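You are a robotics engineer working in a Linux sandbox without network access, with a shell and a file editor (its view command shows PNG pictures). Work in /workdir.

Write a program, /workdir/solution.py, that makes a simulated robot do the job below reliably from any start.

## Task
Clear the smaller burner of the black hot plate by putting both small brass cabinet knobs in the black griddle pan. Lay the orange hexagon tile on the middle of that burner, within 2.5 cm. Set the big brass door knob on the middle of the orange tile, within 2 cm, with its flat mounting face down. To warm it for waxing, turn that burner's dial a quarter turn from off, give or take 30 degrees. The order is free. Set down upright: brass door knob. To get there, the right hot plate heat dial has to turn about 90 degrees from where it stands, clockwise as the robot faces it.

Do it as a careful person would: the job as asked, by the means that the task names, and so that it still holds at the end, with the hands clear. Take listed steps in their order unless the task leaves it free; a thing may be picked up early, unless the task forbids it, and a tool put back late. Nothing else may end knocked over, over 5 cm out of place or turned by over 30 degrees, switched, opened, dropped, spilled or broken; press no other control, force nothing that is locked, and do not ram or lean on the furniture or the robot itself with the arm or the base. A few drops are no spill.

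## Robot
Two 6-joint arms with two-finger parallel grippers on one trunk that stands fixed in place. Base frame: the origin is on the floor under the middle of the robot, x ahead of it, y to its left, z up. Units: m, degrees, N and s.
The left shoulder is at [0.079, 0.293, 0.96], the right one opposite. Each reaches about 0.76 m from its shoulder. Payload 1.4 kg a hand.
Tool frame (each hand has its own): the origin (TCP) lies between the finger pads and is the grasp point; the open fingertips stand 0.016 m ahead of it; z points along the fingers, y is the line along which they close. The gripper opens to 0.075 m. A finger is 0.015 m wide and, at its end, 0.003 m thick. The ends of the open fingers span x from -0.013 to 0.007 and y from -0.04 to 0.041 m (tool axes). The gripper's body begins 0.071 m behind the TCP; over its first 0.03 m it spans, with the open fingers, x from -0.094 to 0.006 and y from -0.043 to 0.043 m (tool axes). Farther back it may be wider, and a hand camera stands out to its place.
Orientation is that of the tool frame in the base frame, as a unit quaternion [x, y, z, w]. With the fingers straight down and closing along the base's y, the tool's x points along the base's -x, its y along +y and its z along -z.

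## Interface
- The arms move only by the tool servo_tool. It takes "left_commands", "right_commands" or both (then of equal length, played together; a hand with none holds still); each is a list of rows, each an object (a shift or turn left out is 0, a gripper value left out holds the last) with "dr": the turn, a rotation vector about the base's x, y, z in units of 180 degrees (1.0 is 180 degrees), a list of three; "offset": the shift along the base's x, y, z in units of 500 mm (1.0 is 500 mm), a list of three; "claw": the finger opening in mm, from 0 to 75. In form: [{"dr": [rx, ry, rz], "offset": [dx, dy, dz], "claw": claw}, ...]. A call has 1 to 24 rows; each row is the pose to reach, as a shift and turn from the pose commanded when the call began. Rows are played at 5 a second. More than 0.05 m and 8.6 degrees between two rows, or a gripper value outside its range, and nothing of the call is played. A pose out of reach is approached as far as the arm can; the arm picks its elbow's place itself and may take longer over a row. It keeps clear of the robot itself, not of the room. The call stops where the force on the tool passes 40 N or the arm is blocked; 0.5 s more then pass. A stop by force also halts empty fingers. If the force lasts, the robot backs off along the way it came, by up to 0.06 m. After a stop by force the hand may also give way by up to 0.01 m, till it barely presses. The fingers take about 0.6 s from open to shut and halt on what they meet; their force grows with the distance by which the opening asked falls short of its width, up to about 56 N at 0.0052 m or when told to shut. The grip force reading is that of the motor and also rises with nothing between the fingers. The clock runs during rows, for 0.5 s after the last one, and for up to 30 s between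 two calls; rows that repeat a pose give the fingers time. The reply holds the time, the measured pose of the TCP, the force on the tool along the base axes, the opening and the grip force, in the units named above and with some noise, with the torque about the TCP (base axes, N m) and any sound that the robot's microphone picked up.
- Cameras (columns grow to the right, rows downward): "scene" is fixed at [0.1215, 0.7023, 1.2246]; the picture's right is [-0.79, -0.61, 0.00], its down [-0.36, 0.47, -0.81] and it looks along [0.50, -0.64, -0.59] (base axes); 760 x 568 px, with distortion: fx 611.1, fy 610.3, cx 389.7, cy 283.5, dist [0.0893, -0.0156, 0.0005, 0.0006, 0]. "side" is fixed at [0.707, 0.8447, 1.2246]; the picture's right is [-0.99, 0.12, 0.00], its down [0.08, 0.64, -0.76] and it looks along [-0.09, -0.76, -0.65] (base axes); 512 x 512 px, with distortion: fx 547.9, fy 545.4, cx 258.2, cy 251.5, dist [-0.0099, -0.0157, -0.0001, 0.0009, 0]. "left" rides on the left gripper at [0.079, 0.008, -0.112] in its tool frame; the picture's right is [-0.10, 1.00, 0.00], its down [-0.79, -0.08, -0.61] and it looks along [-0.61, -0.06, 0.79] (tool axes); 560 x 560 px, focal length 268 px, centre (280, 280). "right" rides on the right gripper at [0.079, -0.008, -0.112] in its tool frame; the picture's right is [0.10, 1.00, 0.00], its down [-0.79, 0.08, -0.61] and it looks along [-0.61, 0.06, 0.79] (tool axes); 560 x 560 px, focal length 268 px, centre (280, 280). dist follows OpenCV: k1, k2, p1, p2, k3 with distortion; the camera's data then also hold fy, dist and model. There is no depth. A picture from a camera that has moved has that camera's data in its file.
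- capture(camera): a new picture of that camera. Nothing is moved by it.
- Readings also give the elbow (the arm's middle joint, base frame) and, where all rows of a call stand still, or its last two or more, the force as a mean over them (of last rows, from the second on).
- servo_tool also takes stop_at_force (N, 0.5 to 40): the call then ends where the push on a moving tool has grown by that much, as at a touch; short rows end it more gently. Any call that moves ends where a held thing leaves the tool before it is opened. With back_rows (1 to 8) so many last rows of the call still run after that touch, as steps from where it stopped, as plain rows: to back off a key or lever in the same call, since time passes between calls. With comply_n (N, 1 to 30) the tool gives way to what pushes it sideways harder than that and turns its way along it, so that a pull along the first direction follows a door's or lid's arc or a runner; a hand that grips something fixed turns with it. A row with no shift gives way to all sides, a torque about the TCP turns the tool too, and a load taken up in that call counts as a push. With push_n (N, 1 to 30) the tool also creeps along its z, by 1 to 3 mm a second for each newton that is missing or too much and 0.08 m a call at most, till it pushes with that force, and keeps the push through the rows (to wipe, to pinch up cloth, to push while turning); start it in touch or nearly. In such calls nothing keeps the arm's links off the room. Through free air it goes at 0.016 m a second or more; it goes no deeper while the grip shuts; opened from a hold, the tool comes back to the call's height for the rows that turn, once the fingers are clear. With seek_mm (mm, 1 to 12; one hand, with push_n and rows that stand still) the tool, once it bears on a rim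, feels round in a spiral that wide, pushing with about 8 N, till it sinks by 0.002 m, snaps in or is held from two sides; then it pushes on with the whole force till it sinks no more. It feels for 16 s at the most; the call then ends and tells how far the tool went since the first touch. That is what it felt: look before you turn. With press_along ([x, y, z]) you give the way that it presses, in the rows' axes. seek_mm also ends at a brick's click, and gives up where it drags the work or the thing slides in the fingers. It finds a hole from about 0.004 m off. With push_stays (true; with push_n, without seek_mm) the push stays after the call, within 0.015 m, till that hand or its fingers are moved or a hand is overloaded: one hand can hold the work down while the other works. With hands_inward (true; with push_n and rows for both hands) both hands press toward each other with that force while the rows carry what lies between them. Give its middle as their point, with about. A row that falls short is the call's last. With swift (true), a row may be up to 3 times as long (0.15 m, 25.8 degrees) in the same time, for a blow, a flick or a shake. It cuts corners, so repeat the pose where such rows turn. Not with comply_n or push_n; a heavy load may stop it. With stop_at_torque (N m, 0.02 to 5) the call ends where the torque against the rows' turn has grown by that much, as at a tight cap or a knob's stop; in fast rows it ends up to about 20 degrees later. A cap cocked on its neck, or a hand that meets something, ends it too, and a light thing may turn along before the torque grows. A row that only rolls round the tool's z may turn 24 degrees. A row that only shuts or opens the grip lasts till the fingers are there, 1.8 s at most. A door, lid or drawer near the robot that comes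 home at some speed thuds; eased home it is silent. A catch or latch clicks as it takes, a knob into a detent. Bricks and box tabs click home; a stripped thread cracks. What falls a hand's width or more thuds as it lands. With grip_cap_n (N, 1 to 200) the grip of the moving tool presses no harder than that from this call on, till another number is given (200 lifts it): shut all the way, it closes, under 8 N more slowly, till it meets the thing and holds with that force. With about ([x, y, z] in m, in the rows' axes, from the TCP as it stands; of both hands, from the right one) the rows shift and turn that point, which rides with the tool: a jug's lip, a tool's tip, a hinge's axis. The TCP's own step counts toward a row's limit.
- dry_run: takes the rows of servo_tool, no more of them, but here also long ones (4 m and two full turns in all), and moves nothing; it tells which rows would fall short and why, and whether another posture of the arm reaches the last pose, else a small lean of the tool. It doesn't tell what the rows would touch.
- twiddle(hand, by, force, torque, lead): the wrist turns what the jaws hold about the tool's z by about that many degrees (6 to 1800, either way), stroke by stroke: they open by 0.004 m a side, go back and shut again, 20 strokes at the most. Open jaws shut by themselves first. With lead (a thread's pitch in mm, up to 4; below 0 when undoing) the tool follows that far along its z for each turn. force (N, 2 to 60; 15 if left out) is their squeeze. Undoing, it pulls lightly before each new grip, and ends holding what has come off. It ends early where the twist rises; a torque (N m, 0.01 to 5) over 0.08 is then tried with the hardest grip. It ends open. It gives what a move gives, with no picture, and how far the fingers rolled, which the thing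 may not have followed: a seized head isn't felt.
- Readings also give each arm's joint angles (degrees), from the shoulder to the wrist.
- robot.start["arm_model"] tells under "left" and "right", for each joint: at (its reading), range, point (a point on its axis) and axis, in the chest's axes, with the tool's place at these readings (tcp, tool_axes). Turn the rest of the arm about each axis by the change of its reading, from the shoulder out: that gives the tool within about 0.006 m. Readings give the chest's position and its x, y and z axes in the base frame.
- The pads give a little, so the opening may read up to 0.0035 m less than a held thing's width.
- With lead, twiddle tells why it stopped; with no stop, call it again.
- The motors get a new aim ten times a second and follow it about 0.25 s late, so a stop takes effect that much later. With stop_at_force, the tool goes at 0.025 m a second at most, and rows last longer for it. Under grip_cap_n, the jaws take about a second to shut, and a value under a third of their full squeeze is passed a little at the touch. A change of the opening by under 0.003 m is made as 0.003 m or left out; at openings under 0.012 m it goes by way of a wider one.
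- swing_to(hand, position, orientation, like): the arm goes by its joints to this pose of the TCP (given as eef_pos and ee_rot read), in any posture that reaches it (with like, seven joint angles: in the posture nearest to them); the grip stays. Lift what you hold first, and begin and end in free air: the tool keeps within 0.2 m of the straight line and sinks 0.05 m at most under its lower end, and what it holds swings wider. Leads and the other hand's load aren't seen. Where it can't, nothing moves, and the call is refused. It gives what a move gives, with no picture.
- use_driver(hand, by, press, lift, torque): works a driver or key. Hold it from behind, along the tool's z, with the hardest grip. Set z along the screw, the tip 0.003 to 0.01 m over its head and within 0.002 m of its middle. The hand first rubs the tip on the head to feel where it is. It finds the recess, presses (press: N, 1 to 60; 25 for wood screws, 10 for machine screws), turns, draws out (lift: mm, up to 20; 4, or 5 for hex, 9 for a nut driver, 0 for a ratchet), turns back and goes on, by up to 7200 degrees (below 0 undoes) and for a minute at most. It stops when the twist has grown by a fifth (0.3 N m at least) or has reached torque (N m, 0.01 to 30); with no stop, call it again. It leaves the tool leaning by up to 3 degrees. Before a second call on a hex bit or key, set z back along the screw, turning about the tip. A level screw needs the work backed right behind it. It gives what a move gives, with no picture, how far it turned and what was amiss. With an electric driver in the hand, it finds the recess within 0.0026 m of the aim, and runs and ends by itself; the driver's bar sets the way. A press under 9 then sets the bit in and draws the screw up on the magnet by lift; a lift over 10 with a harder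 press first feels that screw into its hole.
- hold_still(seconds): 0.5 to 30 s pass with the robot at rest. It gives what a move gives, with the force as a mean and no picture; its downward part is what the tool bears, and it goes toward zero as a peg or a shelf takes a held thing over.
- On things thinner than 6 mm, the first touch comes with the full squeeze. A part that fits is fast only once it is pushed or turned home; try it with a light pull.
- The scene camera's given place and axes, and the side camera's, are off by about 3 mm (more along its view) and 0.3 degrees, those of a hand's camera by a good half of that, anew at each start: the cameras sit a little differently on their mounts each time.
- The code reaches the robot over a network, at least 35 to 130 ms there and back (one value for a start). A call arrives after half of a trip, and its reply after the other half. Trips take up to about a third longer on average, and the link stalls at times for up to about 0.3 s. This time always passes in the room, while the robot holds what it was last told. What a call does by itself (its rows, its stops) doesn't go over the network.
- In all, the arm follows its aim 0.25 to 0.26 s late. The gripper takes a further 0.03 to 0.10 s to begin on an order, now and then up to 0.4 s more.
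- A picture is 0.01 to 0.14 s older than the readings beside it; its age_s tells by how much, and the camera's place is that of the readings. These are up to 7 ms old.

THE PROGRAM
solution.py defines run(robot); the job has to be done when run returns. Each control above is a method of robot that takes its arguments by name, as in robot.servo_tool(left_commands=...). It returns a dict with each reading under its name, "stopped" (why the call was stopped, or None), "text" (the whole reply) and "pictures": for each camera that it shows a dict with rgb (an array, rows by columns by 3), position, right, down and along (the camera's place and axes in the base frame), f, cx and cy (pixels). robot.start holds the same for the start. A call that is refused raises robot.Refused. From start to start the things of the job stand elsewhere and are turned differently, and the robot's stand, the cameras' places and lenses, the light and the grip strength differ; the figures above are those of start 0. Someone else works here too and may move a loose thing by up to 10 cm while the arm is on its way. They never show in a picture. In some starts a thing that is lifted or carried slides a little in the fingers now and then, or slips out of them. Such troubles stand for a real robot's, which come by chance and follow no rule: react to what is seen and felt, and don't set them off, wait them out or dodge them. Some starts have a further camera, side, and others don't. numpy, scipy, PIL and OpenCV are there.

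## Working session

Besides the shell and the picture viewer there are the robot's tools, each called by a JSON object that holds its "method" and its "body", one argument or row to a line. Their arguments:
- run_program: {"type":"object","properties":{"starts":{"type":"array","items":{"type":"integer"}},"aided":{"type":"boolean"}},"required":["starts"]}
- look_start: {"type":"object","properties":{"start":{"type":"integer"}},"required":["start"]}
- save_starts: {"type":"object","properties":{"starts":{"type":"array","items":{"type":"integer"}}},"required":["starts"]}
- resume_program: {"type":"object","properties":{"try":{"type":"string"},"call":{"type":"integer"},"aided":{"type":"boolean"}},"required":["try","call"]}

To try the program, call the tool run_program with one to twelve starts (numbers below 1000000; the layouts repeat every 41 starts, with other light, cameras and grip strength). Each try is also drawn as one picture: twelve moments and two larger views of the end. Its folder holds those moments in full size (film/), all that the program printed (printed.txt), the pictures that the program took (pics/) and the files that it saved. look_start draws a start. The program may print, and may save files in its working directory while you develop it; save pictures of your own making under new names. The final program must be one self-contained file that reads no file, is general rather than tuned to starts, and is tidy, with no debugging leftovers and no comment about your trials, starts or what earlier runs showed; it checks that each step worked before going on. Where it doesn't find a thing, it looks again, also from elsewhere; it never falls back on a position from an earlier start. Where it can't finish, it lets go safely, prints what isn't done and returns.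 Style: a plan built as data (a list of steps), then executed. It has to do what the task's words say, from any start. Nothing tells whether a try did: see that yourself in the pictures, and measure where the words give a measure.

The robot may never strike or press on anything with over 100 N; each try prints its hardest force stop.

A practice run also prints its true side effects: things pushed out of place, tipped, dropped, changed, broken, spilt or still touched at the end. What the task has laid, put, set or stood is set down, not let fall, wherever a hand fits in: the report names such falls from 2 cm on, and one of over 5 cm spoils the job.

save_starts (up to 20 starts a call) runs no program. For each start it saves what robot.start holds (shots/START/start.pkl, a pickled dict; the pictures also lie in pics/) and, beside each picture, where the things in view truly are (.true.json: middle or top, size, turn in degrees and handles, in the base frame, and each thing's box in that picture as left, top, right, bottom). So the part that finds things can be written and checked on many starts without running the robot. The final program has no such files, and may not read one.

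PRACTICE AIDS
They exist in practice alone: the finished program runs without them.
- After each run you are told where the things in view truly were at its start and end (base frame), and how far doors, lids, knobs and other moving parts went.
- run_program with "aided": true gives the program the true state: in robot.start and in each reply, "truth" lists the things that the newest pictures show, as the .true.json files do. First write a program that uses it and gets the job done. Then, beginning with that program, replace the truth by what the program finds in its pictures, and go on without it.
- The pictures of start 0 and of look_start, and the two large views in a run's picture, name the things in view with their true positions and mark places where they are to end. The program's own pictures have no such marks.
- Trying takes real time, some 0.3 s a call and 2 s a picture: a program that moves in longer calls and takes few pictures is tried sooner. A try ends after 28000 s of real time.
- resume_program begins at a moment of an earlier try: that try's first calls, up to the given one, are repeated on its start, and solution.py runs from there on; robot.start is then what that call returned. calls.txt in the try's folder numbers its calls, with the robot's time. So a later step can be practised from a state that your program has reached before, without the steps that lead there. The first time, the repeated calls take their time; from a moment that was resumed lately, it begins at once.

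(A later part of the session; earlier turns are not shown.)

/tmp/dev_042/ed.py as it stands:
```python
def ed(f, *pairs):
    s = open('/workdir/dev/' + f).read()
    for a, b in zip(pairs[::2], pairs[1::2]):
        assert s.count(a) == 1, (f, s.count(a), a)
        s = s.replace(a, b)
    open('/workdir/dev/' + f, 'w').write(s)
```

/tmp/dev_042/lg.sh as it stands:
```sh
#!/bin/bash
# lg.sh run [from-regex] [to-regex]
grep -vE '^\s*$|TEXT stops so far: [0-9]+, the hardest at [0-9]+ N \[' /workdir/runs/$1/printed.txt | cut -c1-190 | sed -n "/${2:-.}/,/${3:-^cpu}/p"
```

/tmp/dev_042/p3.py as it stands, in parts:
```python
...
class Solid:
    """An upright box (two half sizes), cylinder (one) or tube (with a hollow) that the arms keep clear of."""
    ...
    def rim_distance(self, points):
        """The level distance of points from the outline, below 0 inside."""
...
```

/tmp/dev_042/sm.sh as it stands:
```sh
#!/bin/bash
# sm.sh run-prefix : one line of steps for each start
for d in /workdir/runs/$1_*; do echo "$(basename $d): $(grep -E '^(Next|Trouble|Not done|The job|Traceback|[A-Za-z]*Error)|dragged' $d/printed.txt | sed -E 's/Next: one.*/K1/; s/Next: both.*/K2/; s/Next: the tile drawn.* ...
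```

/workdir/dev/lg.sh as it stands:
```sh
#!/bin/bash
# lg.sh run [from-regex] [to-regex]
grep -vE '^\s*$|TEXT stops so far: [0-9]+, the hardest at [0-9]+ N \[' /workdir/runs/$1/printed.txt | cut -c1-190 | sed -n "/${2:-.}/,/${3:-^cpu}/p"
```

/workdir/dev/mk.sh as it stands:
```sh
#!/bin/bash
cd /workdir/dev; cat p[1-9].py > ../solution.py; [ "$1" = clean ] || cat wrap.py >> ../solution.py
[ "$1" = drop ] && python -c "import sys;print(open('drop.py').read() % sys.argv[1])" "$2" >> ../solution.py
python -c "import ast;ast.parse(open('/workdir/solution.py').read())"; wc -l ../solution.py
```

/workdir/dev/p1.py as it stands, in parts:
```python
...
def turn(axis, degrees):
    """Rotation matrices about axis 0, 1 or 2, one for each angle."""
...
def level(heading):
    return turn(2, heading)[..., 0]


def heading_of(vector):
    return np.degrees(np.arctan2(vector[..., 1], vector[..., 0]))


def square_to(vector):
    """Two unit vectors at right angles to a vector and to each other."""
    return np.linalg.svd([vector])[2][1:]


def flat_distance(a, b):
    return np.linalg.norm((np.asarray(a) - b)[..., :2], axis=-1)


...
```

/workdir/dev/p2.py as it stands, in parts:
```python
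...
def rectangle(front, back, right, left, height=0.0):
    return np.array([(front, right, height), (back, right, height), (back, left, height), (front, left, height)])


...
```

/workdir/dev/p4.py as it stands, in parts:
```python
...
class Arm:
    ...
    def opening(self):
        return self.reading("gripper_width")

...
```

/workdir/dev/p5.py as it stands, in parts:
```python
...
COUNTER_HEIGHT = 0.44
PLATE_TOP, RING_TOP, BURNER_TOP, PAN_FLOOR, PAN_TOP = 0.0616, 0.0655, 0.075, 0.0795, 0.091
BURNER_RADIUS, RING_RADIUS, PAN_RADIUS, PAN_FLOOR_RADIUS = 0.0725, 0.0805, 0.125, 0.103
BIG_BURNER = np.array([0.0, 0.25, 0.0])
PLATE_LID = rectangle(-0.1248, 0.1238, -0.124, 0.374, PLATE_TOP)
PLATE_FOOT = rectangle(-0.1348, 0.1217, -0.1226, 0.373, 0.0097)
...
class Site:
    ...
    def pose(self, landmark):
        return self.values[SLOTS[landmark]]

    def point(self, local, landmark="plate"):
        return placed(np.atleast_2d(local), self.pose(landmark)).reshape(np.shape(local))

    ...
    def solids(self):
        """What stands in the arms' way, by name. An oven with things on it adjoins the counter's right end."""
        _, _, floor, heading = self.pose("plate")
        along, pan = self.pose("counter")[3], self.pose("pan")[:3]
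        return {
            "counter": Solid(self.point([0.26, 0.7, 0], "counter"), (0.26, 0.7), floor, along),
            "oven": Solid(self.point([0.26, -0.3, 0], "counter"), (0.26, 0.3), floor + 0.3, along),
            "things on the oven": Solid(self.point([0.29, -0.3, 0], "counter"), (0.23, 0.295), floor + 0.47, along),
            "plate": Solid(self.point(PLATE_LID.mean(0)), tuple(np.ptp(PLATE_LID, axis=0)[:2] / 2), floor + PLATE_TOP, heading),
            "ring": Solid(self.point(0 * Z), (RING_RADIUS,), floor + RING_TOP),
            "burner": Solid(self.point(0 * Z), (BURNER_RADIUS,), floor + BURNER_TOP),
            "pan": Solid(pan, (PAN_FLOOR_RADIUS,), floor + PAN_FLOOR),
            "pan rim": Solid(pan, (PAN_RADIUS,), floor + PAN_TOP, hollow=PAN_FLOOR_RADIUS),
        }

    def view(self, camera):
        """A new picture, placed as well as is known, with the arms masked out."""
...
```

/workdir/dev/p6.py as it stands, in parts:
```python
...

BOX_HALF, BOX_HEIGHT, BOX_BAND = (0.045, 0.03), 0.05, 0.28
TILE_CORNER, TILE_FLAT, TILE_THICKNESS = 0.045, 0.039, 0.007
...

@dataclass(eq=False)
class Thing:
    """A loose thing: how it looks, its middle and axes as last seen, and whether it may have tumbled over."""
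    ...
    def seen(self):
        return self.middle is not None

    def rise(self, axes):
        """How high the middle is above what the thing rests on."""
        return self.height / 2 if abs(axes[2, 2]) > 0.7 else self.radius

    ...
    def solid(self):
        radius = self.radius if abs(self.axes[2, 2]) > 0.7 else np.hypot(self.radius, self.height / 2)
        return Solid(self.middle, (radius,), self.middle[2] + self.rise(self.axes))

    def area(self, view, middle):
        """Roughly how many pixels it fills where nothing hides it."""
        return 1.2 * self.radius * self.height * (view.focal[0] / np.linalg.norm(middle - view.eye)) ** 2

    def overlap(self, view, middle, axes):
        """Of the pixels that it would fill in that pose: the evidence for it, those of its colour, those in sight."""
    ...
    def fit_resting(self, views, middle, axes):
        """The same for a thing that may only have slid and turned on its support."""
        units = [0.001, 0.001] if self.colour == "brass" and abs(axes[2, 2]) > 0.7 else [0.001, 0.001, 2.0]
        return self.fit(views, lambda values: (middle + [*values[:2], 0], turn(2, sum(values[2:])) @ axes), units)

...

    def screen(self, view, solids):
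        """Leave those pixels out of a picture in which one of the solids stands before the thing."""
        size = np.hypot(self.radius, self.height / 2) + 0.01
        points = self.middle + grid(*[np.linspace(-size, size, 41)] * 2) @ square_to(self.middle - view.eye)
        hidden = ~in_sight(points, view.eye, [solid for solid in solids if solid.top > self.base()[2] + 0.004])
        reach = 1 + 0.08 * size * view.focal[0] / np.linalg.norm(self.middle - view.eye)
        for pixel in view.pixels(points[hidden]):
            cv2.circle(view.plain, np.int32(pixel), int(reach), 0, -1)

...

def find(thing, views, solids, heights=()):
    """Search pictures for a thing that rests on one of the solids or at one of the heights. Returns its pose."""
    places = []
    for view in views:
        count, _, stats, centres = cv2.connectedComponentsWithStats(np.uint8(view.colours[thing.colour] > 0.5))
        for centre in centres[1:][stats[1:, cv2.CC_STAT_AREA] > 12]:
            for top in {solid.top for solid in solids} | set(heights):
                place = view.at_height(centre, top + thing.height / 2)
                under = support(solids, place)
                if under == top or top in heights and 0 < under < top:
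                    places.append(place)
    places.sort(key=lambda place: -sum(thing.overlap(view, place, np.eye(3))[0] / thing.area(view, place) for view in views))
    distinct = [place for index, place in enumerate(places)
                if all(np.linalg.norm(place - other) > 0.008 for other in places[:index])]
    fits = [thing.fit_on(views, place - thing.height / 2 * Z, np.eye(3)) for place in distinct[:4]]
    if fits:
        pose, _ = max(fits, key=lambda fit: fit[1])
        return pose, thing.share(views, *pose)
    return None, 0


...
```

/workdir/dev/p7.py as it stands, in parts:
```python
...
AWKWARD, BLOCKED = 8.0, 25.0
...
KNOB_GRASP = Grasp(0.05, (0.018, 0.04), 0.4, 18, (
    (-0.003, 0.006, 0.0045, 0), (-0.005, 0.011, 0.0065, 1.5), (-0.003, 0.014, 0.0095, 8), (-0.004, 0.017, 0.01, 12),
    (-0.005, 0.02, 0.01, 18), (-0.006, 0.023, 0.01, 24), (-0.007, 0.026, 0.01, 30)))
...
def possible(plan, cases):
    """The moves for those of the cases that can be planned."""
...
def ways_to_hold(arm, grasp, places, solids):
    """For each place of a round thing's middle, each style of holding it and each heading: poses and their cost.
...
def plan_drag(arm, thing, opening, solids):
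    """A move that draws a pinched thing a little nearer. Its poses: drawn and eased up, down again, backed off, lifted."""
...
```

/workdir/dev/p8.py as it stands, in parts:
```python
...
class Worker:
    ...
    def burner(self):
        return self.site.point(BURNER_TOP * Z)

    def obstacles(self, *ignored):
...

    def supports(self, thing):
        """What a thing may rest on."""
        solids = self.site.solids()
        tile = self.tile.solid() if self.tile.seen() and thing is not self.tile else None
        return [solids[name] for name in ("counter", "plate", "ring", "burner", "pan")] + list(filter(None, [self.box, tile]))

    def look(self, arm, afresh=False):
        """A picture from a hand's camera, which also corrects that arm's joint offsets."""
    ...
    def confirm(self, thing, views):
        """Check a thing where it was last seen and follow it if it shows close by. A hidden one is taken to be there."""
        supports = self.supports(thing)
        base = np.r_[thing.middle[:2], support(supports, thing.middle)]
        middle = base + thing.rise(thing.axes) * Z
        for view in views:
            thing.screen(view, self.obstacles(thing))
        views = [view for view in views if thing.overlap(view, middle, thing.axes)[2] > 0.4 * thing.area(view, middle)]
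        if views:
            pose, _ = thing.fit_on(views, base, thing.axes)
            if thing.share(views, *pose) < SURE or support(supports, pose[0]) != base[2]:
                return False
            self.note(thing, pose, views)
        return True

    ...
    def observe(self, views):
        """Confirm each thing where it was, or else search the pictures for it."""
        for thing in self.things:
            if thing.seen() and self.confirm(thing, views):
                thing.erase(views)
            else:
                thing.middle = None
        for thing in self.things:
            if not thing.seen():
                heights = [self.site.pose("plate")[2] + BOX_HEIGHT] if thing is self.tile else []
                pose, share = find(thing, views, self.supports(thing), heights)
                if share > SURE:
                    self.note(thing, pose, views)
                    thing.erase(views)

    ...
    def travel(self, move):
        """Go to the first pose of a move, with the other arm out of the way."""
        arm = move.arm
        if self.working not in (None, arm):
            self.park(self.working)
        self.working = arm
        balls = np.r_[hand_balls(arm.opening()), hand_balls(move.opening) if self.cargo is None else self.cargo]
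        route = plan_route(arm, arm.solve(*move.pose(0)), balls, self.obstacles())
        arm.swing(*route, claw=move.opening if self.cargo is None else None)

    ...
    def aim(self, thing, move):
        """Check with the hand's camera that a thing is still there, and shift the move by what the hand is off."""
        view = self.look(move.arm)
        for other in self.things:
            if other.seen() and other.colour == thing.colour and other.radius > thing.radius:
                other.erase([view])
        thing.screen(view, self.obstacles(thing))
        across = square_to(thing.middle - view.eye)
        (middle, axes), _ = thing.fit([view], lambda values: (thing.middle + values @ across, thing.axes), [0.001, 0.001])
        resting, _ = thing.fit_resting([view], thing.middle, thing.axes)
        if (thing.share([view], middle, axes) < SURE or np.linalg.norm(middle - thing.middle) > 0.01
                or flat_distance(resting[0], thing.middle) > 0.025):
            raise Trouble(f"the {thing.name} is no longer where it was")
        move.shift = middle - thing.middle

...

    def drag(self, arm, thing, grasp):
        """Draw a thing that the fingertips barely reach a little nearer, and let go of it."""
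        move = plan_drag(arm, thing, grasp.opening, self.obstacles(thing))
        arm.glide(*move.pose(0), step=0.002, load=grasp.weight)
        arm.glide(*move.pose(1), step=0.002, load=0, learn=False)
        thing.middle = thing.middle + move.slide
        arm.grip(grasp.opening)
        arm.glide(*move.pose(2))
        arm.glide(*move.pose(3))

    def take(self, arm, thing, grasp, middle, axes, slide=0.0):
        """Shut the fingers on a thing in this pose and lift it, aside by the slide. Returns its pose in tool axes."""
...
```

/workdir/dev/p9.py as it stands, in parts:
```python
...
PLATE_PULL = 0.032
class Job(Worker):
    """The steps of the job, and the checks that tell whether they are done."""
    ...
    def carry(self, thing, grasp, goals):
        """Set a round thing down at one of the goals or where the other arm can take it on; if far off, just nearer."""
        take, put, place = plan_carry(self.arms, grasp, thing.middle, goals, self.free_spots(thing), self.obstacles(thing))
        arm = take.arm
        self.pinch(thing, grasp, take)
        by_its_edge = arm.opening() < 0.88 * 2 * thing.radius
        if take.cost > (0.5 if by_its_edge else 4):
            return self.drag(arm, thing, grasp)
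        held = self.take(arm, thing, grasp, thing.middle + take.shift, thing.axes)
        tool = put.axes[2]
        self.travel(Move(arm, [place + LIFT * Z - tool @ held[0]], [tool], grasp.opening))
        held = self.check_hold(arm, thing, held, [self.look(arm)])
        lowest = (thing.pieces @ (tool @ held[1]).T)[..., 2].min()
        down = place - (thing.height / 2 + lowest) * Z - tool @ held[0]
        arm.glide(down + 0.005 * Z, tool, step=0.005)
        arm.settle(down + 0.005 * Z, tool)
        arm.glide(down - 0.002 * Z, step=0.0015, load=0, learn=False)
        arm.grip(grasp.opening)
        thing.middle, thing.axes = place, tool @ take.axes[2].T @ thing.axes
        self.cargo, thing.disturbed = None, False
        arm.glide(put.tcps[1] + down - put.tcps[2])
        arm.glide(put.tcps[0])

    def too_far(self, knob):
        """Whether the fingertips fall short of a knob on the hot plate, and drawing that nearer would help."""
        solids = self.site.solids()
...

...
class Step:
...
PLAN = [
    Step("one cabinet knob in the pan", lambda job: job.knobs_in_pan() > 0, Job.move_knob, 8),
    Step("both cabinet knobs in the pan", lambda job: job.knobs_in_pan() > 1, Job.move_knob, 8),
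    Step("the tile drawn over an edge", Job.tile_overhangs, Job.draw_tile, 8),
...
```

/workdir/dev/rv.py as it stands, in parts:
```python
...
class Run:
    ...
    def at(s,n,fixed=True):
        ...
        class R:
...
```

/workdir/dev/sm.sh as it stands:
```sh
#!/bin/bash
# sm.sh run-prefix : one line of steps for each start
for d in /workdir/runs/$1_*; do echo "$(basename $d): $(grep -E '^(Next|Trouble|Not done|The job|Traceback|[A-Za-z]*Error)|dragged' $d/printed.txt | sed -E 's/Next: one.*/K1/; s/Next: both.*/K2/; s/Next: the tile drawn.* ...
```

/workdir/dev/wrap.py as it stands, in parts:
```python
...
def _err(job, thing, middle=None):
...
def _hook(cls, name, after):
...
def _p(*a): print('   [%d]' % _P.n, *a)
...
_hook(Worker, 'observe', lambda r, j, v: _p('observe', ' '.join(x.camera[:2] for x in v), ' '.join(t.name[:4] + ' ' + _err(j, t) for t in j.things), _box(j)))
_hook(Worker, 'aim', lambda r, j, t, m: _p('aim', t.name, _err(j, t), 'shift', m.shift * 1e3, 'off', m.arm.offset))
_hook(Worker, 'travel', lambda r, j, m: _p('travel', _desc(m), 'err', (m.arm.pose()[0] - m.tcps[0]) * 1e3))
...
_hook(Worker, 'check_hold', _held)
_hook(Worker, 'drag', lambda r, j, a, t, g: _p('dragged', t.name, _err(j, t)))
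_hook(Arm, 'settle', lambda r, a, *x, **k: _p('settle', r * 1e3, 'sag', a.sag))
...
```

View /workdir/dev/c1.png

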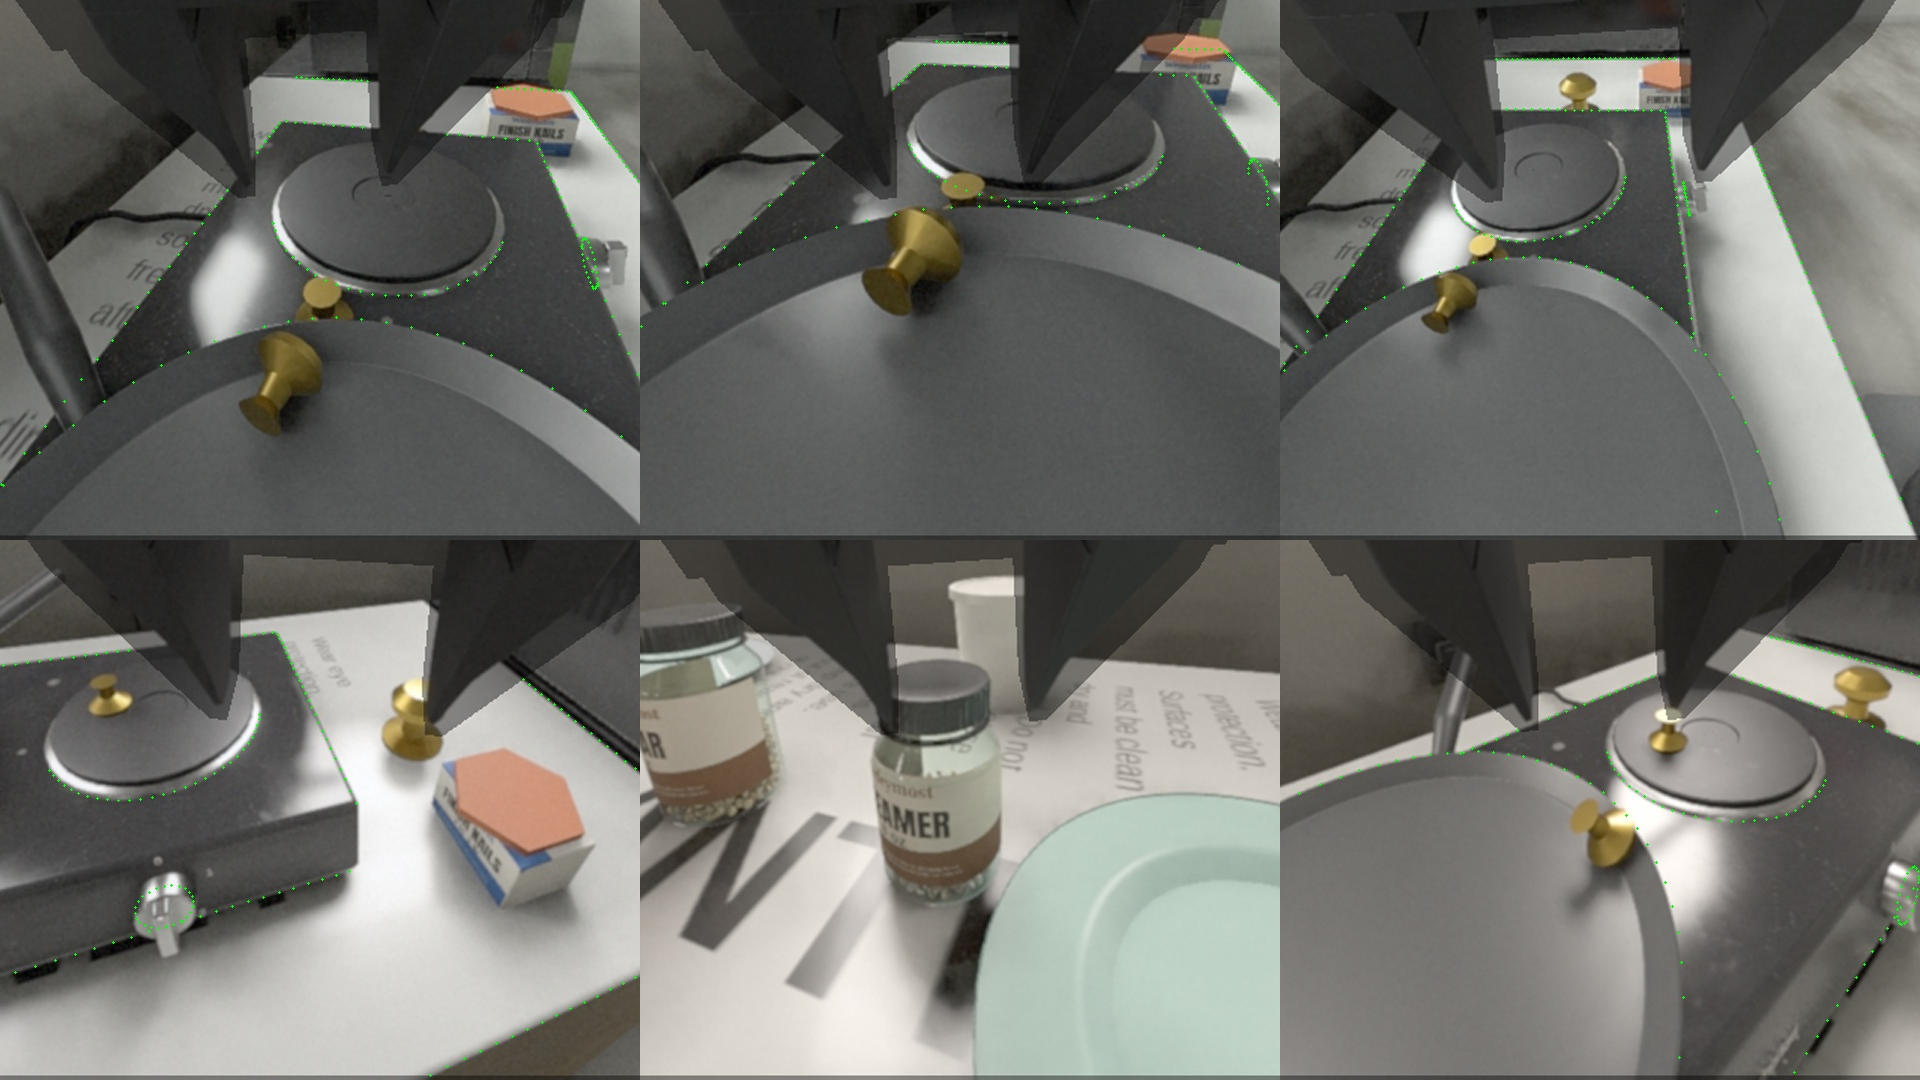

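```bash
cd /workdir/dev; cat > e.py <<'EOF'
from ed import ed
ed('p5.py',
'PLATE_TOP, RING_TOP, BURNER_TOP, PAN_FLOOR, PAN_TOP = 0.0616, 0.0655, 0.075, 0.0795, 0.091',
'PLATE_TOP, RING_TOP, BURNER_TOP, PAN_FLOOR, PAN_TOP = 0.0645, 0.0655, 0.075, 0.0795, 0.091',
'PLATE_LID = rectangle(-0.1248, 0.1238, -0.124, 0.374, PLATE_TOP)', 'PLATE_LID = rectangle(-0.1248, 0.1238, -0.124, 0.374, 0.0616)',
'''            "ring": Solid(self.point(0 * Z), (RING_RADIUS,), floor + RING_TOP),
''', '')
ed('p6.py',
'''@dataclass(eq=False)
class Thing:''', '''def on_its_side(axes):
    return abs(axes[2, 2]) < 0.7


@dataclass(eq=False)
class Thing:''',
'return self.height / 2 if abs(axes[2, 2]) > 0.7 else self.radius', 'return self.radius if on_its_side(axes) else self.height / 2',
'radius = self.radius if abs(self.axes[2, 2]) > 0.7 else np.hypot(self.radius, self.height / 2)', 'radius = np.hypot(self.radius, self.height / 2) if on_its_side(self.axes) else self.radius',
'units = [0.001, 0.001] if self.colour == "brass" and abs(axes[2, 2]) > 0.7 else [0.001, 0.001, 2.0]', 'units = [0.001, 0.001, 2.0] if self.colour == "orange" or on_its_side(axes) else [0.001, 0.001]',
'''    def screen(self, view''', '''    def exposed(self, view, middle, axes):
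        """Whether enough of it would be in sight to tell if it is there."""
        return self.overlap(view, middle, axes)[2] > 0.4 * self.area(view, middle)

    def screen(self, view''',
'''def find(thing, views, solids, heights=()):
    """Search pictures for a thing that rests on one of the solids or at one of the heights. Returns its pose."""''',
'''def find(thing, views, near, solids, heights=()):
    """Search pictures for a thing that rests near a point, on one of the solids or at one of the heights. Returns its pose."""''',
'if under == top or top in heights and 0 < under < top:', 'if flat_distance(place, near) < WORK_RADIUS and (under == top or top in heights and 0 < under < top):',
'BOX_HALF, BOX_HEIGHT', 'WORK_RADIUS = 0.44\nBOX_HALF, BOX_HEIGHT')
ed('p8.py',
'("counter", "plate", "ring", "burner", "pan")', '("counter", "plate", "burner", "pan", "pan rim")',
'if thing.overlap(view, middle, thing.axes)[2] > 0.4 * thing.area(view, middle)]', 'if thing.exposed(view, middle, thing.axes)]',
'find(thing, views, self.supports(thing), heights)', 'find(thing, views, self.burner(), self.supports(thing), heights)',
'''and shift the move by what the hand is off."""''', '''and shift the move by what the hand is off.

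        A thing that others hide from there is taken to be where it was last seen.
        """''',
'if other.seen() and other.colour == thing.colour and other.radius > thing.radius:', 'if other.seen() and other is not thing and other.colour == thing.colour:',
'''        across = square_to(thing.middle - view.eye)
''', '''        if not thing.exposed(view, thing.middle, thing.axes):
            return
        across = square_to(thing.middle - view.eye)
''')
ed('p9.py', 'by_its_edge = arm.opening() < 0.88 * 2 * thing.radius', 'by_its_edge = arm.opening() < 0.88 * 2 * thing.radius and not on_its_side(thing.axes)',
'Job.move_knob, 8),\n    Step("both', 'Job.move_knob, 10),\n    Step("both', '> 1, Job.move_knob, 8)', '> 1, Job.move_knob, 10)')
ed('wrap.py', "_hook(Worker, 'aim', lambda r, j, t, m: _p('aim', t.name, _err(j, t), 'shift', m.shift * 1e3,", "_hook(Worker, 'aim', lambda r, j, t, m: _p('aim', t.name, _err(j, t), 'HIDDEN' * np.isscalar(m.shift), 'shift', m.shift * 1e3,")
EOF
python e.py; grep -n "PLATE_TOP\|RING" p?.py | cut -c1-160; ./mk.sh drop "{'cabinet': (4, .2, .5), 'steps': (2,)}"
```

```text
p5.py:8:PLATE_TOP, RING_TOP, BURNER_TOP, PAN_FLOOR, PAN_TOP = 0.0645, 0.0655, 0.075, 0.0795, 0.091
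p5.py:9:BURNER_RADIUS, RING_RADIUS, PAN_RADIUS, PAN_FLOOR_RADIUS = 0.0725, 0.0805, 0.125, 0.103
p5.py:18:                   outline(circle(RING_RADIUS, RING_TOP, 72), NEAR, BRIGHT)],
p5.py:94:            "plate": Solid(self.point(PLATE_LID.mean(0)), tuple(np.ptp(PLATE_LID, axis=0)[:2] / 2), floor + PLATE_TOP, heading),
2017 ../solution.py
```

{"method": "run_program", "body": {
  "starts": [206,213,223,224,226,227],
  "aided": true
}}

```text
start 206: the program ran to its end; ended at 438 s after 210 calls; force stops 0; side effects: cabinet knob was let fall 3 cm into its place; picture: runs/057_start206/film.png
truly, at the start (base frame, m): cabinet knob middle [0.467, 0.226, 0.527], turned -135.0 degrees; griddle pan middle [0.402, 0.426, 0.537], turned 15.0 degrees; cabinet knob middle [0.495, 0.283, 0.527], turned -135.0 degrees; hexagon floor tile middle [0.58, -0.014, 0.493], turned -135.0 degrees; right plate top [0.513, 0.251, 0.515], turned -45.0 degrees; brass door knob middle [0.655, 0.095, 0.472], turned -87.0 degrees; right hot plate heat dial middle [0.413, 0.151, 0.479], turned to 210.0 degrees (shut 210.0, open 0.0); left hot plate heat dial middle [0.236, 0.328, 0.479], turned to 210.0 degrees (shut 210.0, open 0.0); hot plate middle [0.42, 0.336, 0.477], turned -45.0 degrees; finish nail box middle [0.58, -0.014, 0.465], turned -135.0 degrees
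truly, at the end (base frame, m): cabinet knob middle [0.396, 0.344, 0.532], turned -90.0 degrees; griddle pan middle [0.4, 0.43, 0.537], turned 16.0 degrees; cabinet knob middle [0.378, 0.409, 0.534], turned -160.0 degrees; hexagon floor tile middle [0.58, -0.014, 0.493], turned -135.0 degrees; right plate top [0.513, 0.251, 0.515], turned -45.0 degrees; brass door knob middle [0.655, 0.095, 0.472], turned -87.0 degrees; right hot plate heat dial middle [0.413, 0.151, 0.479], turned to 210.0 degrees (shut 210.0, open 0.0)
truly, parts that move: right hot plate heat dial turns from 210 (shut) to 0 (open) degrees: 210 at the start, 210 to 210 on the way, 210 at the end; left hot plate heat dial turns from 210 (shut) to 0 (open) degrees: 210 at the start, 210 to 210 on the way, 210 at the end

start 213: the program ran to its end; ended at 591 s after 256 calls; force stops 0; side effects: cabinet knob was let fall 5 cm into its place; cabinet knob was let fall 4 cm into its place; picture: runs/057_start213/film.png
truly, at the start (base frame, m): cabinet knob middle [0.54, -0.12, 0.527], turned 180.0 degrees; griddle pan middle [0.636, 0.067, 0.537], turned -30.0 degrees; cabinet knob middle [0.6, -0.1, 0.527], turned 180.0 degrees; hexagon floor tile middle [0.45, -0.37, 0.493], turned 180.0 degrees; right plate top [0.59, -0.135, 0.515], turned -90.0 degrees; brass door knob middle [0.569, -0.363, 0.472], turned -56.0 degrees; right hot plate heat dial middle [0.448, -0.135, 0.479], turned to 210.0 degrees (shut 210.0, open 0.0); left hot plate heat dial middle [0.449, 0.115, 0.479], turned to 210.0 degrees (shut 210.0, open 0.0); hot plate middle [0.585, -0.01, 0.477], turned -90.0 degrees; soda cup middle [0.48, -0.625, 0.815], turned 180.0 degrees; finish nail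 box middle [0.45, -0.37, 0.465], turned 180.0 degrees
truly, at the end (base frame, m): cabinet knob middle [0.555, 0.011, 0.532], turned 148.0 degrees; griddle pan middle [0.636, 0.068, 0.537], turned -29.0 degrees; cabinet knob middle [0.624, -0.02, 0.519], turned -152.0 degrees; hexagon floor tile middle [0.45, -0.37, 0.493], turned 180.0 degrees; right plate top [0.59, -0.135, 0.515], turned -90.0 degrees; brass door knob middle [0.569, -0.363, 0.472], turned -56.0 degrees; right hot plate heat dial middle [0.449, -0.135, 0.479], turned to 210.0 degrees (shut 210.0, open 0.0); soda cup middle [0.48, -0.625, 0.815], turned 180.0 degrees
truly, parts that move: right hot plate heat dial turns from 210 (shut) to 0 (open) degrees: 210 at the start, 210 to 210 on the way, 210 at the end; left hot plate heat dial turns from 210 (shut) to 0 (open) degrees: 210 at the start, 210 to 210 on the way, 210 at the end

start 223: the program ran to its end; ended at 420 s after 204 calls; force stops 0; side effects: none; picture: runs/057_start223/film.png
truly, at the start (base frame, m): cabinet knob middle [0.59, -0.02, 0.527], turned 180.0 degrees; griddle pan middle [0.686, 0.167, 0.537], turned -30.0 degrees; cabinet knob middle [0.65, 0.0, 0.527], turned 180.0 degrees; hexagon floor tile middle [0.5, -0.27, 0.493], turned 180.0 degrees; right plate top [0.64, -0.035, 0.515], turned -90.0 degrees; brass door knob middle [0.632, -0.281, 0.472], turned -118.0 degrees; right hot plate heat dial middle [0.499, -0.035, 0.479], turned to 210.0 degrees (shut 210.0, open 0.0); left hot plate heat dial middle [0.499, 0.215, 0.479], turned to 210.0 degrees (shut 210.0, open 0.0); soda cup middle [0.53, -0.525, 0.815], turned 180.0 degrees; hot plate middle [0.635, 0.09, 0.477],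 turned -90.0 degrees; finish nail box middle [0.5, -0.27, 0.465], turned 180.0 degrees
truly, at the end (base frame, m): cabinet knob middle [0.628, 0.237, 0.534], turned 173.0 degrees; griddle pan middle [0.686, 0.167, 0.537], turned -30.0 degrees; cabinet knob middle [0.616, 0.169, 0.532], turned -170.0 degrees; hexagon floor tile middle [0.5, -0.27, 0.493], turned 180.0 degrees; right plate top [0.64, -0.035, 0.515], turned -90.0 degrees; brass door knob middle [0.632, -0.281, 0.472], turned -118.0 degrees; right hot plate heat dial middle [0.499, -0.035, 0.479], turned to 210.0 degrees (shut 210.0, open 0.0); soda cup middle [0.53, -0.525, 0.815], turned 180.0 degrees
truly, parts that move: right hot plate heat dial turns from 210 (shut) to 0 (open) degrees: 210 at the start, 210 to 210 on the way, 210 at the end; left hot plate heat dial turns from 210 (shut) to 0 (open) degrees: 210 at the start, 210 to 210 on the way, 210 at the end; microwave door turns from 0 (shut) to 100 (open) degrees: 0 at the start, 0 to 0 on the way, 0 at the end

start 224: the program ran to its end; ended at 650 s after 330 calls; force stops 0; side effects: cabinet knob was let fall 3 cm into its place; cabinet knob was let fall 5 cm into its place; picture: runs/057_start224/film.png
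truly, at the start (base frame, m): cabinet knob middle [0.59, 0.03, 0.527], turned 180.0 degrees; griddle pan middle [0.686, 0.217, 0.537], turned -30.0 degrees; cabinet knob middle [0.65, 0.05, 0.527], turned 180.0 degrees; hexagon floor tile middle [0.5, -0.22, 0.493], turned 180.0 degrees; right plate top [0.64, 0.015, 0.515], turned -90.0 degrees; brass door knob middle [0.608, -0.191, 0.472], turned 103.0 degrees; right hot plate heat dial middle [0.499, 0.015, 0.479], turned to 210.0 degrees (shut 210.0, open 0.0); soda cup middle [0.53, -0.475, 0.815], turned 180.0 degrees; finish nail box middle [0.5, -0.22, 0.465], turned 180.0 degrees; left hot plate heat dial middle [0.499, 0.265, 0.479], turned to 210.0 degrees (shut 210.0, open 0.0)
truly, at the end (base frame, m): cabinet knob middle [0.574, 0.171, 0.534], turned 84.0 degrees; griddle pan middle [0.687, 0.214, 0.537], turned -32.0 degrees; cabinet knob middle [0.64, 0.115, 0.519], turned -176.0 degrees; hexagon floor tile middle [0.5, -0.22, 0.493], turned 180.0 degrees; right plate top [0.64, 0.015, 0.515], turned -90.0 degrees; brass door knob middle [0.608, -0.191, 0.472], turned 103.0 degrees; right hot plate heat dial middle [0.499, 0.015, 0.479], turned to 210.0 degrees (shut 210.0, open 0.0); soda cup middle [0.53, -0.475, 0.815], turned 180.0 degrees
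truly, parts that move: right hot plate heat dial turns from 210 (shut) to 0 (open) degrees: 210 at the start, 210 to 210 on the way, 210 at the end; left hot plate heat dial turns from 210 (shut) to 0 (open) degrees: 210 at the start, 210 to 210 on the way, 210 at the end

start 226: the program ran to its end; ended at 291 s after 133 calls; force stops 0; side effects: cabinet knob was let fall 4 cm into its place; cabinet knob was let fall 3 cm into its place; picture: runs/057_start226/film.png
truly, at the start (base frame, m): cabinet knob middle [0.59, -0.02, 0.527], turned 180.0 degrees; griddle pan middle [0.686, 0.167, 0.537], turned -30.0 degrees; cabinet knob middle [0.65, 0.0, 0.527], turned 180.0 degrees; hexagon floor tile middle [0.5, -0.27, 0.493], turned 180.0 degrees; right plate top [0.64, -0.035, 0.515], turned -90.0 degrees; brass door knob middle [0.594, -0.27, 0.472], turned -1.0 degrees; right hot plate heat dial middle [0.499, -0.035, 0.479], turned to 210.0 degrees (shut 210.0, open 0.0); soda cup middle [0.53, -0.525, 0.815], turned 180.0 degrees; takeout box middle [0.7, -0.56, 0.77], turned -90.0 degrees; finish nail box middle [0.5, -0.27, 0.465], turned 180.0 degrees; left hot plate heat dial middle [0.499, 0.215, 0.479], turned to 210.0 degrees (shut 210.0, open 0.0)
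truly, at the end (base frame, m): cabinet knob middle [0.587, 0.124, 0.532], turned -129.0 degrees; griddle pan middle [0.688, 0.17, 0.537], turned -30.0 degrees; cabinet knob middle [0.618, 0.12, 0.534], turned -177.0 degrees; hexagon floor tile middle [0.5, -0.27, 0.493], turned 180.0 degrees; right plate top [0.64, -0.035, 0.515], turned -90.0 degrees; brass door knob middle [0.594, -0.27, 0.472], turned -1.0 degrees; right hot plate heat dial middle [0.499, -0.035, 0.479], turned to 210.0 degrees (shut 210.0, open 0.0); soda cup middle [0.53, -0.525, 0.815], turned 180.0 degrees
truly, parts that move: right hot plate heat dial turns from 210 (shut) to 0 (open) degrees: 210 at the start, 210 to 210 on the way, 210 at the end; left hot plate heat dial turns from 210 (shut) to 0 (open) degrees: 210 at the start, 210 to 210 on the way, 210 at the end

start 227: the program ran to its end; ended at 472 s after 226 calls; force stops 0; side effects: none; picture: runs/057_start227/film.png
truly, at the start (base frame, m): cabinet knob middle [0.54, -0.02, 0.527], turned 180.0 degrees; griddle pan middle [0.636, 0.167, 0.537], turned -30.0 degrees; cabinet knob middle [0.6, 0.0, 0.527], turned 180.0 degrees; hexagon floor tile middle [0.45, -0.27, 0.493], turned 180.0 degrees; right plate top [0.59, -0.035, 0.515], turned -90.0 degrees; brass door knob middle [0.565, -0.31, 0.472], turned 25.0 degrees; right hot plate heat dial middle [0.449, -0.035, 0.479], turned to 210.0 degrees (shut 210.0, open 0.0); soda cup middle [0.48, -0.525, 0.815], turned 180.0 degrees; finish nail box middle [0.45, -0.27, 0.465], turned 180.0 degrees; takeout box middle [0.65, -0.56, 0.77], turned -90.0 degrees; left hot plate heat dial middle [0.449, 0.215, 0.479], turned to 210.0 degrees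 (shut 210.0, open 0.0); microwave door middle [0.398, -0.664, 0.591], turned to 0.0 degrees (shut 0.0, open 100.0)
truly, at the end (base frame, m): cabinet knob middle [0.572, 0.171, 0.534], turned 74.0 degrees; griddle pan middle [0.634, 0.168, 0.537], turned -31.0 degrees; cabinet knob middle [0.57, 0.24, 0.532], turned -126.0 degrees; hexagon floor tile middle [0.45, -0.27, 0.493], turned 180.0 degrees; right plate top [0.59, -0.035, 0.515], turned -90.0 degrees; brass door knob middle [0.565, -0.31, 0.472], turned 25.0 degrees; right hot plate heat dial middle [0.449, -0.035, 0.479], turned to 210.0 degrees (shut 210.0, open 0.0); soda cup middle [0.48, -0.525, 0.815], turned 180.0 degrees
truly, parts that move: right hot plate heat dial turns from 210 (shut) to 0 (open) degrees: 210 at the start, 210 to 210 on the way, 210 at the end; left hot plate heat dial turns from 210 (shut) to 0 (open) degrees: 210 at the start, 210 to 210 on the way, 210 at the end; microwave door turns from 0 (shut) to 100 (open) degrees: 0 at the start, 0 to 0 on the way, 0 at the end
```

```bash
cd /workdir/dev; cat > sm2.sh <<'EOF'
#!/bin/bash
./sm.sh $1 | sed -E 's/\{the (first|second) cabinet knob is no longer where it was\}/{gone}/g; s/\{practice drop\}/{D}/g; s/(first|second) cabinet //g'
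EOF
chmod +x sm2.sh; ./sm2.sh 057; for s in 213 224; do echo == $s; ./lg.sh 057_start$s | tail -n 130 | grep -E "DROP|TRUE cab|Trouble|observe|took|dragged|travel|aim|grip \[(2|  ?0)" | sed -E 's/tile e\[[^]]*\] door e\[[^]]*\]//; s/box .*//; s/over \[[^]]*\]//; s/ off \[.*//; s/ F \[.*//; s/cabinet knob//' | cut -c1-120 | tail -n 48; done
```

```text
057_start206: K1 {gone} K1 {D} K1 {D} K1 (drag) K1 {no arm can draw the knob nearer} K1 {no arm can draw the knob nearer} K1 (drag) K1 {D} K1 {D} K2 DONE 
057_start213: K1 {D} K1 {D} K1 {D} K2 {D} K2 {the fingers did not meet the knob} K2 {the fingers did not meet the knob} K2 {the fingers did not meet the knob} K2 {the fingers did not meet the knob} K2 {the fingers did not meet the knob} K2 {the fingers did not meet the knob} K2 {no arm can carry it there} K2 {gone} K2 {no arm can carry it there} Not done: both cabinet knobs in the pan 
057_start223: K1 {the left arm was stopped: stopped in row 8 (left hand): the held thing} K1 (drag) K1 {D} K1 {D} K1 {D} K1 K2 (drag) K2 DONE 
057_start224: K1 {D} K1 {the fingers did not meet the knob} K1 (drag) K1 {D} K2 {D} K2 {the fingers did not meet the knob} K2 {the fingers did not meet the knob} K2 {the fingers did not meet the knob} K2 {the fingers did not meet the knob} K2 {the fingers did not meet the knob} K2 {the fingers did not meet the knob} K2 {the fingers did not meet the knob} K2 {the fingers did not meet the knob} K2 {the fingers did not meet the knob} K1 {D} Not done: both cabinet knobs in the pan 
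057_start226: K1 {D} K1 (drag) K1 {D} K2 (drag) K2 {D} DONE 
057_start227: K1 {gone} K1 {D} K1 {D} K1 {D} K1 (drag) K1 {D} K1 {the left arm was stopped: stopped in row 5 (left hand): the held thing} K1 K2 (drag) K2 DONE 
== 213
Trouble: the fingers did not meet the second 
   [163] travel right c0.0 h6 p70 i312 err [-1.5  0.8  0.8]
   [166] observe ri sc si  firs e[ 1.5  0.4 -0. ]FLIP seco e[2.  0.7 0.5]LYING 
   [167] travel right c16.0 h57 p40 i0 err [ 0.9 -0.  -0.3]
   [168] aim second  e[2.  0.7 0.5]LYING  shift [-1.6  0.7 -0.4]
   [170] aim second  e[2.  0.7 0.4]LYING  shift [-1.9  0.9 -0.6]
   [180] grip [28.   6.5] 0.0268 err [-4.1 -1.3 -4. ]
   [181] grip [24.   6.5] 0.0229 err [-3.9 -1.6 -4. ]
   [182] grip [20.   6.5] 0.0189 err [-3.7 -2.2 -3.8]
Trouble: the fingers did not meet the second 
   [187] travel right c0.0 h36 p70 i452 err [-4.4  1.2 -0.2]
      [188] TRUE  [0.555, 0.014, 0.532] 149.0 180
   [190] observe ri sc si  firs e[ 0.5 -0.5 -0. ]FLIP seco e[2.  4.3 0.5]LYING 
   [191] travel right c0.1 h-10 p90 i12 err [ 0.2 -1.1  1.9]
   [193] travel left c16.1 h-15 p40 i0 err [-2.1 -0.2 -2.2]
   [194] aim second  e[2.1 4.3 0.5]LYING  shift [-0.7 -2.9  0.2]
   [196] aim second  e[2.1 4.3 0.5]LYING  shift [-0.2 -2.5  1.5]
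   [201] grip [28.   6.5] 0.0275 err [ 0.3  1.  -0.3]
   [202] grip [24.   6.5] 0.0236 err [ 0.8  1.7 -0.3]
   [203] grip [20.   6.5] 0.0205 err [ 1.   2.2 -0.3]
Trouble: the fingers did not meet the second 
   [208] travel left c0.0 h-68 p70 i172 err [-0.6  0.8 -1.1]
      [209] TRUE  [0.555, 0.011, 0.532] 149.0 180
   [211] observe le sc si  firs e[ 0.6  1.5 -0. ]FLIP seco e[1.1 2.3 0.5]LYING 
   [212] travel left c0.1 h10 p90 i12 err [-0.3 -0.3  2.1]
   [214] travel right c16.4 h57 p40 i0 err [-0.9 -0.6 -2.3]
   [215] aim second  e[1.1 2.3 0.5]LYING  shift [-0.6  0.2 -0.3]
   [217] aim second  e[1.  2.3 0.5]LYING  shift [-0.6  0.2 -0.4]
   [222] grip [28.   6.5] 0.0268 err [ 0.4 -0.4 -0.4]
   [223] grip [24.   6.5] 0.0229 err [ 0.1 -0.5 -0.8]
   [224] grip [20.   6.5] 0.0189 err [-0.4 -0.8 -0.7]
Trouble: the fingers did not meet the second 
   [229] travel right c0.0 h6 p70 i312 err [-1.5  0.8  0.1]
      [230] TRUE  [0.624, -0.02, 0.519] -152.0 90
   [232] observe ri sc si  firs e[ 1.6  0.5 -0. ]FLIP seco e[1.6 1.3 0.5]LYING 
Trouble: no arm can carry it there
   [234] travel right c0.0 h36 p70 i452 err [ 0.4  0.1 -0.2]
   [237] observe ri sc si  firs e[ 0.6  0.6 -0. ]FLIP seco e[2.6 5.4 0.5]LYING 
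   [238] travel right c16.4 h-2 p40 i0 err [0.1 0.2 1.3]
   [239] aim second  e[2.6 5.4 0.5]LYING  shift [ 0.5 -7.   0.8]
Trouble: the second  is no longer where it was
   [245] travel right c0.0 h-24 p70 i172 err [-2.  -0.9 -0.2]
   [248] observe ri sc si  firs e[ 0.1  0.6 -0. ]FLIP seco e[1.6 1.4 0.5]LYING 
Trouble: no arm can carry it there
   [250] travel right c0.0 h6 p70 i312 err [ 1.  -0.4  0.8]
   [253] observe ri sc si  firs e[ 1.6  0.6 -0. ]FLIP seco e[1.6 1.4 0.5]LYING 
   [254] travel right c0.1 h-10 p90 i12 err [2.5 0.5 3.3]
   [256] observe sc si  firs e[ 0.6  0.6 -0. ]FLIP seco e[0.6 2.4 0.5]LYING 
== 224
   [229] aim first  e[-0.6  1.8  0.5]LYING  shift [-0.4 -0.4 -0.4]
   [233] grip [28.   6.5] 0.029 err [ 0.2  0.6 -0.4]
   [234] grip [24.   6.5] 0.025 err [ 0.6  1.6 -0.5]
   [235] grip [20.   6.5] 0.021 err [ 1.6  2.3 -0.4]
Trouble: the fingers did not meet the first 
   [240] travel left c0.0 h-22 p70 i312 err [-1.2  2.   0.4]
   [243] observe le sc si  firs e[-0.6  0.3  0.5]LYING seco e[-0.5  0.3  0.5]LYING 
   [244] travel left c24.3 h-18 p56 i0 err [ 1.4 -0.8  1. ]
   [245] aim first  e[-0.6  0.3  0.5]LYING  shift [0.6 0.9 0.2]
   [247] aim first  e[-0.6  0.3  0.5]LYING  shift [ 0.   1.  -0.5]
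   [251] grip [28.   6.5] 0.0281 err [ 0.4 -0.9  1.1]
   [252] grip [24.   6.5] 0.0241 err [ 0.5 -0.5  1.1]
   [253] grip [20.   6.5] 0.0201 err [ 0.5 -0.4  1.3]
Trouble: the fingers did not meet the first 
   [258] travel left c0.0 h8 p70 i452 err [ 0.6  0.2 -0.6]
   [261] observe le sc si  firs e[-0.1  1.3  0.5]LYING seco e[-0.5  0.8  0.5]LYING 
   [262] travel left c24.3 h-18 p56 i0 err [ 0.9 -0.5  2.3]
   [263] aim first  e[-0.1  1.3  0.5]LYING  shift [ 0.3  1.  -0.1]
   [265] aim first  e[-0.   1.3  0.5]LYING  shift [-0.1  1.5 -1. ]
   [269] grip [28.   6.5] 0.0281 err [-0.7 -0.5 -0.4]
   [270] grip [24.   6.5] 0.024 err [-0.8 -0.6 -0.5]
   [271] grip [20.   6.5] 0.021 err [-0.7  0.2 -0.5]
Trouble: the fingers did not meet the first 
   [276] travel left c0.0 h-52 p70 i172 err [-1.5  0.6  0.2]
   [279] observe le sc si  firs e[-0.1  1.3  0.5]LYING seco e[-0.5  2.8  0.5]LYING 
   [280] travel left c24.3 h-18 p56 i0 err [-1.2 -0.7  0.3]
   [281] aim first  e[-0.1  1.3  0.5]LYING  shift [-0.5 -0.4 -0.3]
   [283] aim first  e[-0.1  1.3  0.5]LYING  shift [-0.5  0.1 -0.8]
   [291] grip [28.   6.5] 0.029 err [-1.5  1.4 -2.5]
   [292] grip [24.   6.5] 0.025 err [-1.4  1.7 -2.4]
   [293] grip [20.   6.5] 0.021 err [-0.3  3.6 -2.8]
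Trouble: the fingers did not meet the first 
   [298] travel left c0.0 h-22 p70 i312 err [0.8 1.2 0.6]
   [301] observe le sc si  firs e[-0.1  1.3  0.5]LYING seco e[ 0.1 -2.6  9.5] 
   [302] travel left c0.0 h-15 p56 i0 err [-2.4 -0.5 -0.4]
   [303] aim second  e[ 0.2 -2.6  9.5]  shift [-3.1  3.4 -4.2]
   [305] aim second  e[ 0.2 -2.6  9.5]  shift [-1.   4.7 -4.7]
   [315] grip [28.   6.5] 0.0285 err [-1.9 -3.2 -0.4]
   [316] grip [24.   6.5] 0.0284 err [-1.9 -3.2 -0.3]
   [317] grip [ 0. 18.] 0.0281 err [-2.  -3.3 -0.3]
   [318] took second  [-1.8  0.  10. ] w 0.0278 err [-4.2  1.9 -4. ]
   [319] DROP cabinet 3 12 [575.5 179.4 578.6]
Trouble: practice drop
   [324] travel left c0.0 h8 p70 i452 err [0.  1.5 1. ]
      [325] TRUE  [0.574, 0.171, 0.534] 84.0 90
   [327] observe le sc si  firs e[-0.1  1.8  0.5]LYING seco e[0.  1.  0.5]LYING 
   [328] travel left c0.1 h10 p90 i12 err [-0.5  2.3  3.3]
   [330] observe sc si  firs e[-0.6  1.8  0.5]LYING seco e[0.5 1.5 0.5]LYING 
```

```bash
cd /workdir/dev; cat > e.py <<'EOF'
from ed import ed
ed('p9.py',
'''        solids = self.site.solids()
        places = knob.middle - np.outer([0, PLATE_PULL], level(self.site.pose("plate")[3]))
        here, nearer = np.min([ways_to_hold(arm, KNOB_GRASP, places, [solids["counter"]])[2].min((1, 2)) for arm in self.arms], axis=0)
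        return here > max(nearer, AWKWARD) and nearer < BLOCKED and solids["plate"].rim_distance(knob.middle) < 0
''', '''        def cost(pull):
            shift = -pull * level(self.site.pose("plate")[3])
            solids = [replace(solid, centre=solid.centre + shift) for solid in self.obstacles(knob)]
            return min(ways_to_hold(arm, KNOB_GRASP, knob.middle[None] + shift, solids)[2].min() for arm in self.arms)

        here, on_plate = cost(0), self.site.solids()["plate"].rim_distance(knob.middle) < 0
        return on_plate and here > AWKWARD and cost(PLATE_PULL) < min(here - 2, BLOCKED)
''',
'''        if take.cost > (0.5 if by_its_edge else 4):
            return self.drag(arm, thing, grasp)
''', '''        if take.cost > (0.5 if by_its_edge else 4):
            for move in possible(plan_drag, [(arm, thing, grasp.opening, self.obstacles(thing))]):
                return self.drag(thing, grasp, move)
''')
ed('p8.py', '''    def drag(self, arm, thing, grasp):''', '''    def drag(self, thing, grasp, move):''',
'''        move = plan_drag(arm, thing, grasp.opening, self.obstacles(thing))
''', '''        arm = move.arm
''')
ed('wrap.py', "lambda r, j, a, t, g: _p('dragged'", "lambda r, j, t, g, m: _p('dragged'")
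EOF
python e.py; cat > t71.py <<'EOF'
exec(open('rv.py').read())
def test(run,n,true,lying=True):
    job,views=Run(run).at(n); k=job.knobs[0]; k.middle=np.array(true); k.axes=turn(1,90) if lying else np.eye(3)
    def cost(pull):
        shift = -pull * level(job.site.pose("plate")[3])
        solids = [replace(solid, centre=solid.centre + shift) for solid in job.obstacles(k)]
        out=[]
        for arm in job.arms:
            t,a,c=ways_to_hold(arm, KNOB_GRASP, k.middle[None] + shift, solids); i=np.unravel_index(c.argmin(),c.shape); R=a[i]
            out.append('%s c%.1f h%d p%d hold%d'%(arm.side,c.min(),heading_of(R[:,2]),-np.degrees(np.arcsin(R[2,2])),i[1]%7))
        return out
    print(run,cost(0),cost(.024),cost(.032),job.too_far(k))
test('057_start213',230,[.624,-.02,.519]); test('057_start224',241,[.64,.115,.519])
EOF
OMP_NUM_THREADS=1 python t71.py
```

```text
057_start213 ['left c25.8 h-14 p44 hold6', 'right c28.9 h57 p35 hold1'] ['left c26.6 h-16 p52 hold6', 'right c16.5 h73 p35 hold6'] ['left c28.9 h-1 p40 hold0', 'right c10.5 h74 p35 hold4'] True
057_start224 ['left c32.3 h27 p35 hold2', 'right c377.4 h35 p24 hold6'] ['left c12.6 h-63 p47 hold3', 'right c249.8 h36 p24 hold6'] ['left c7.1 h-63 p52 hold3', 'right c209.8 h37 p24 hold6'] True
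```

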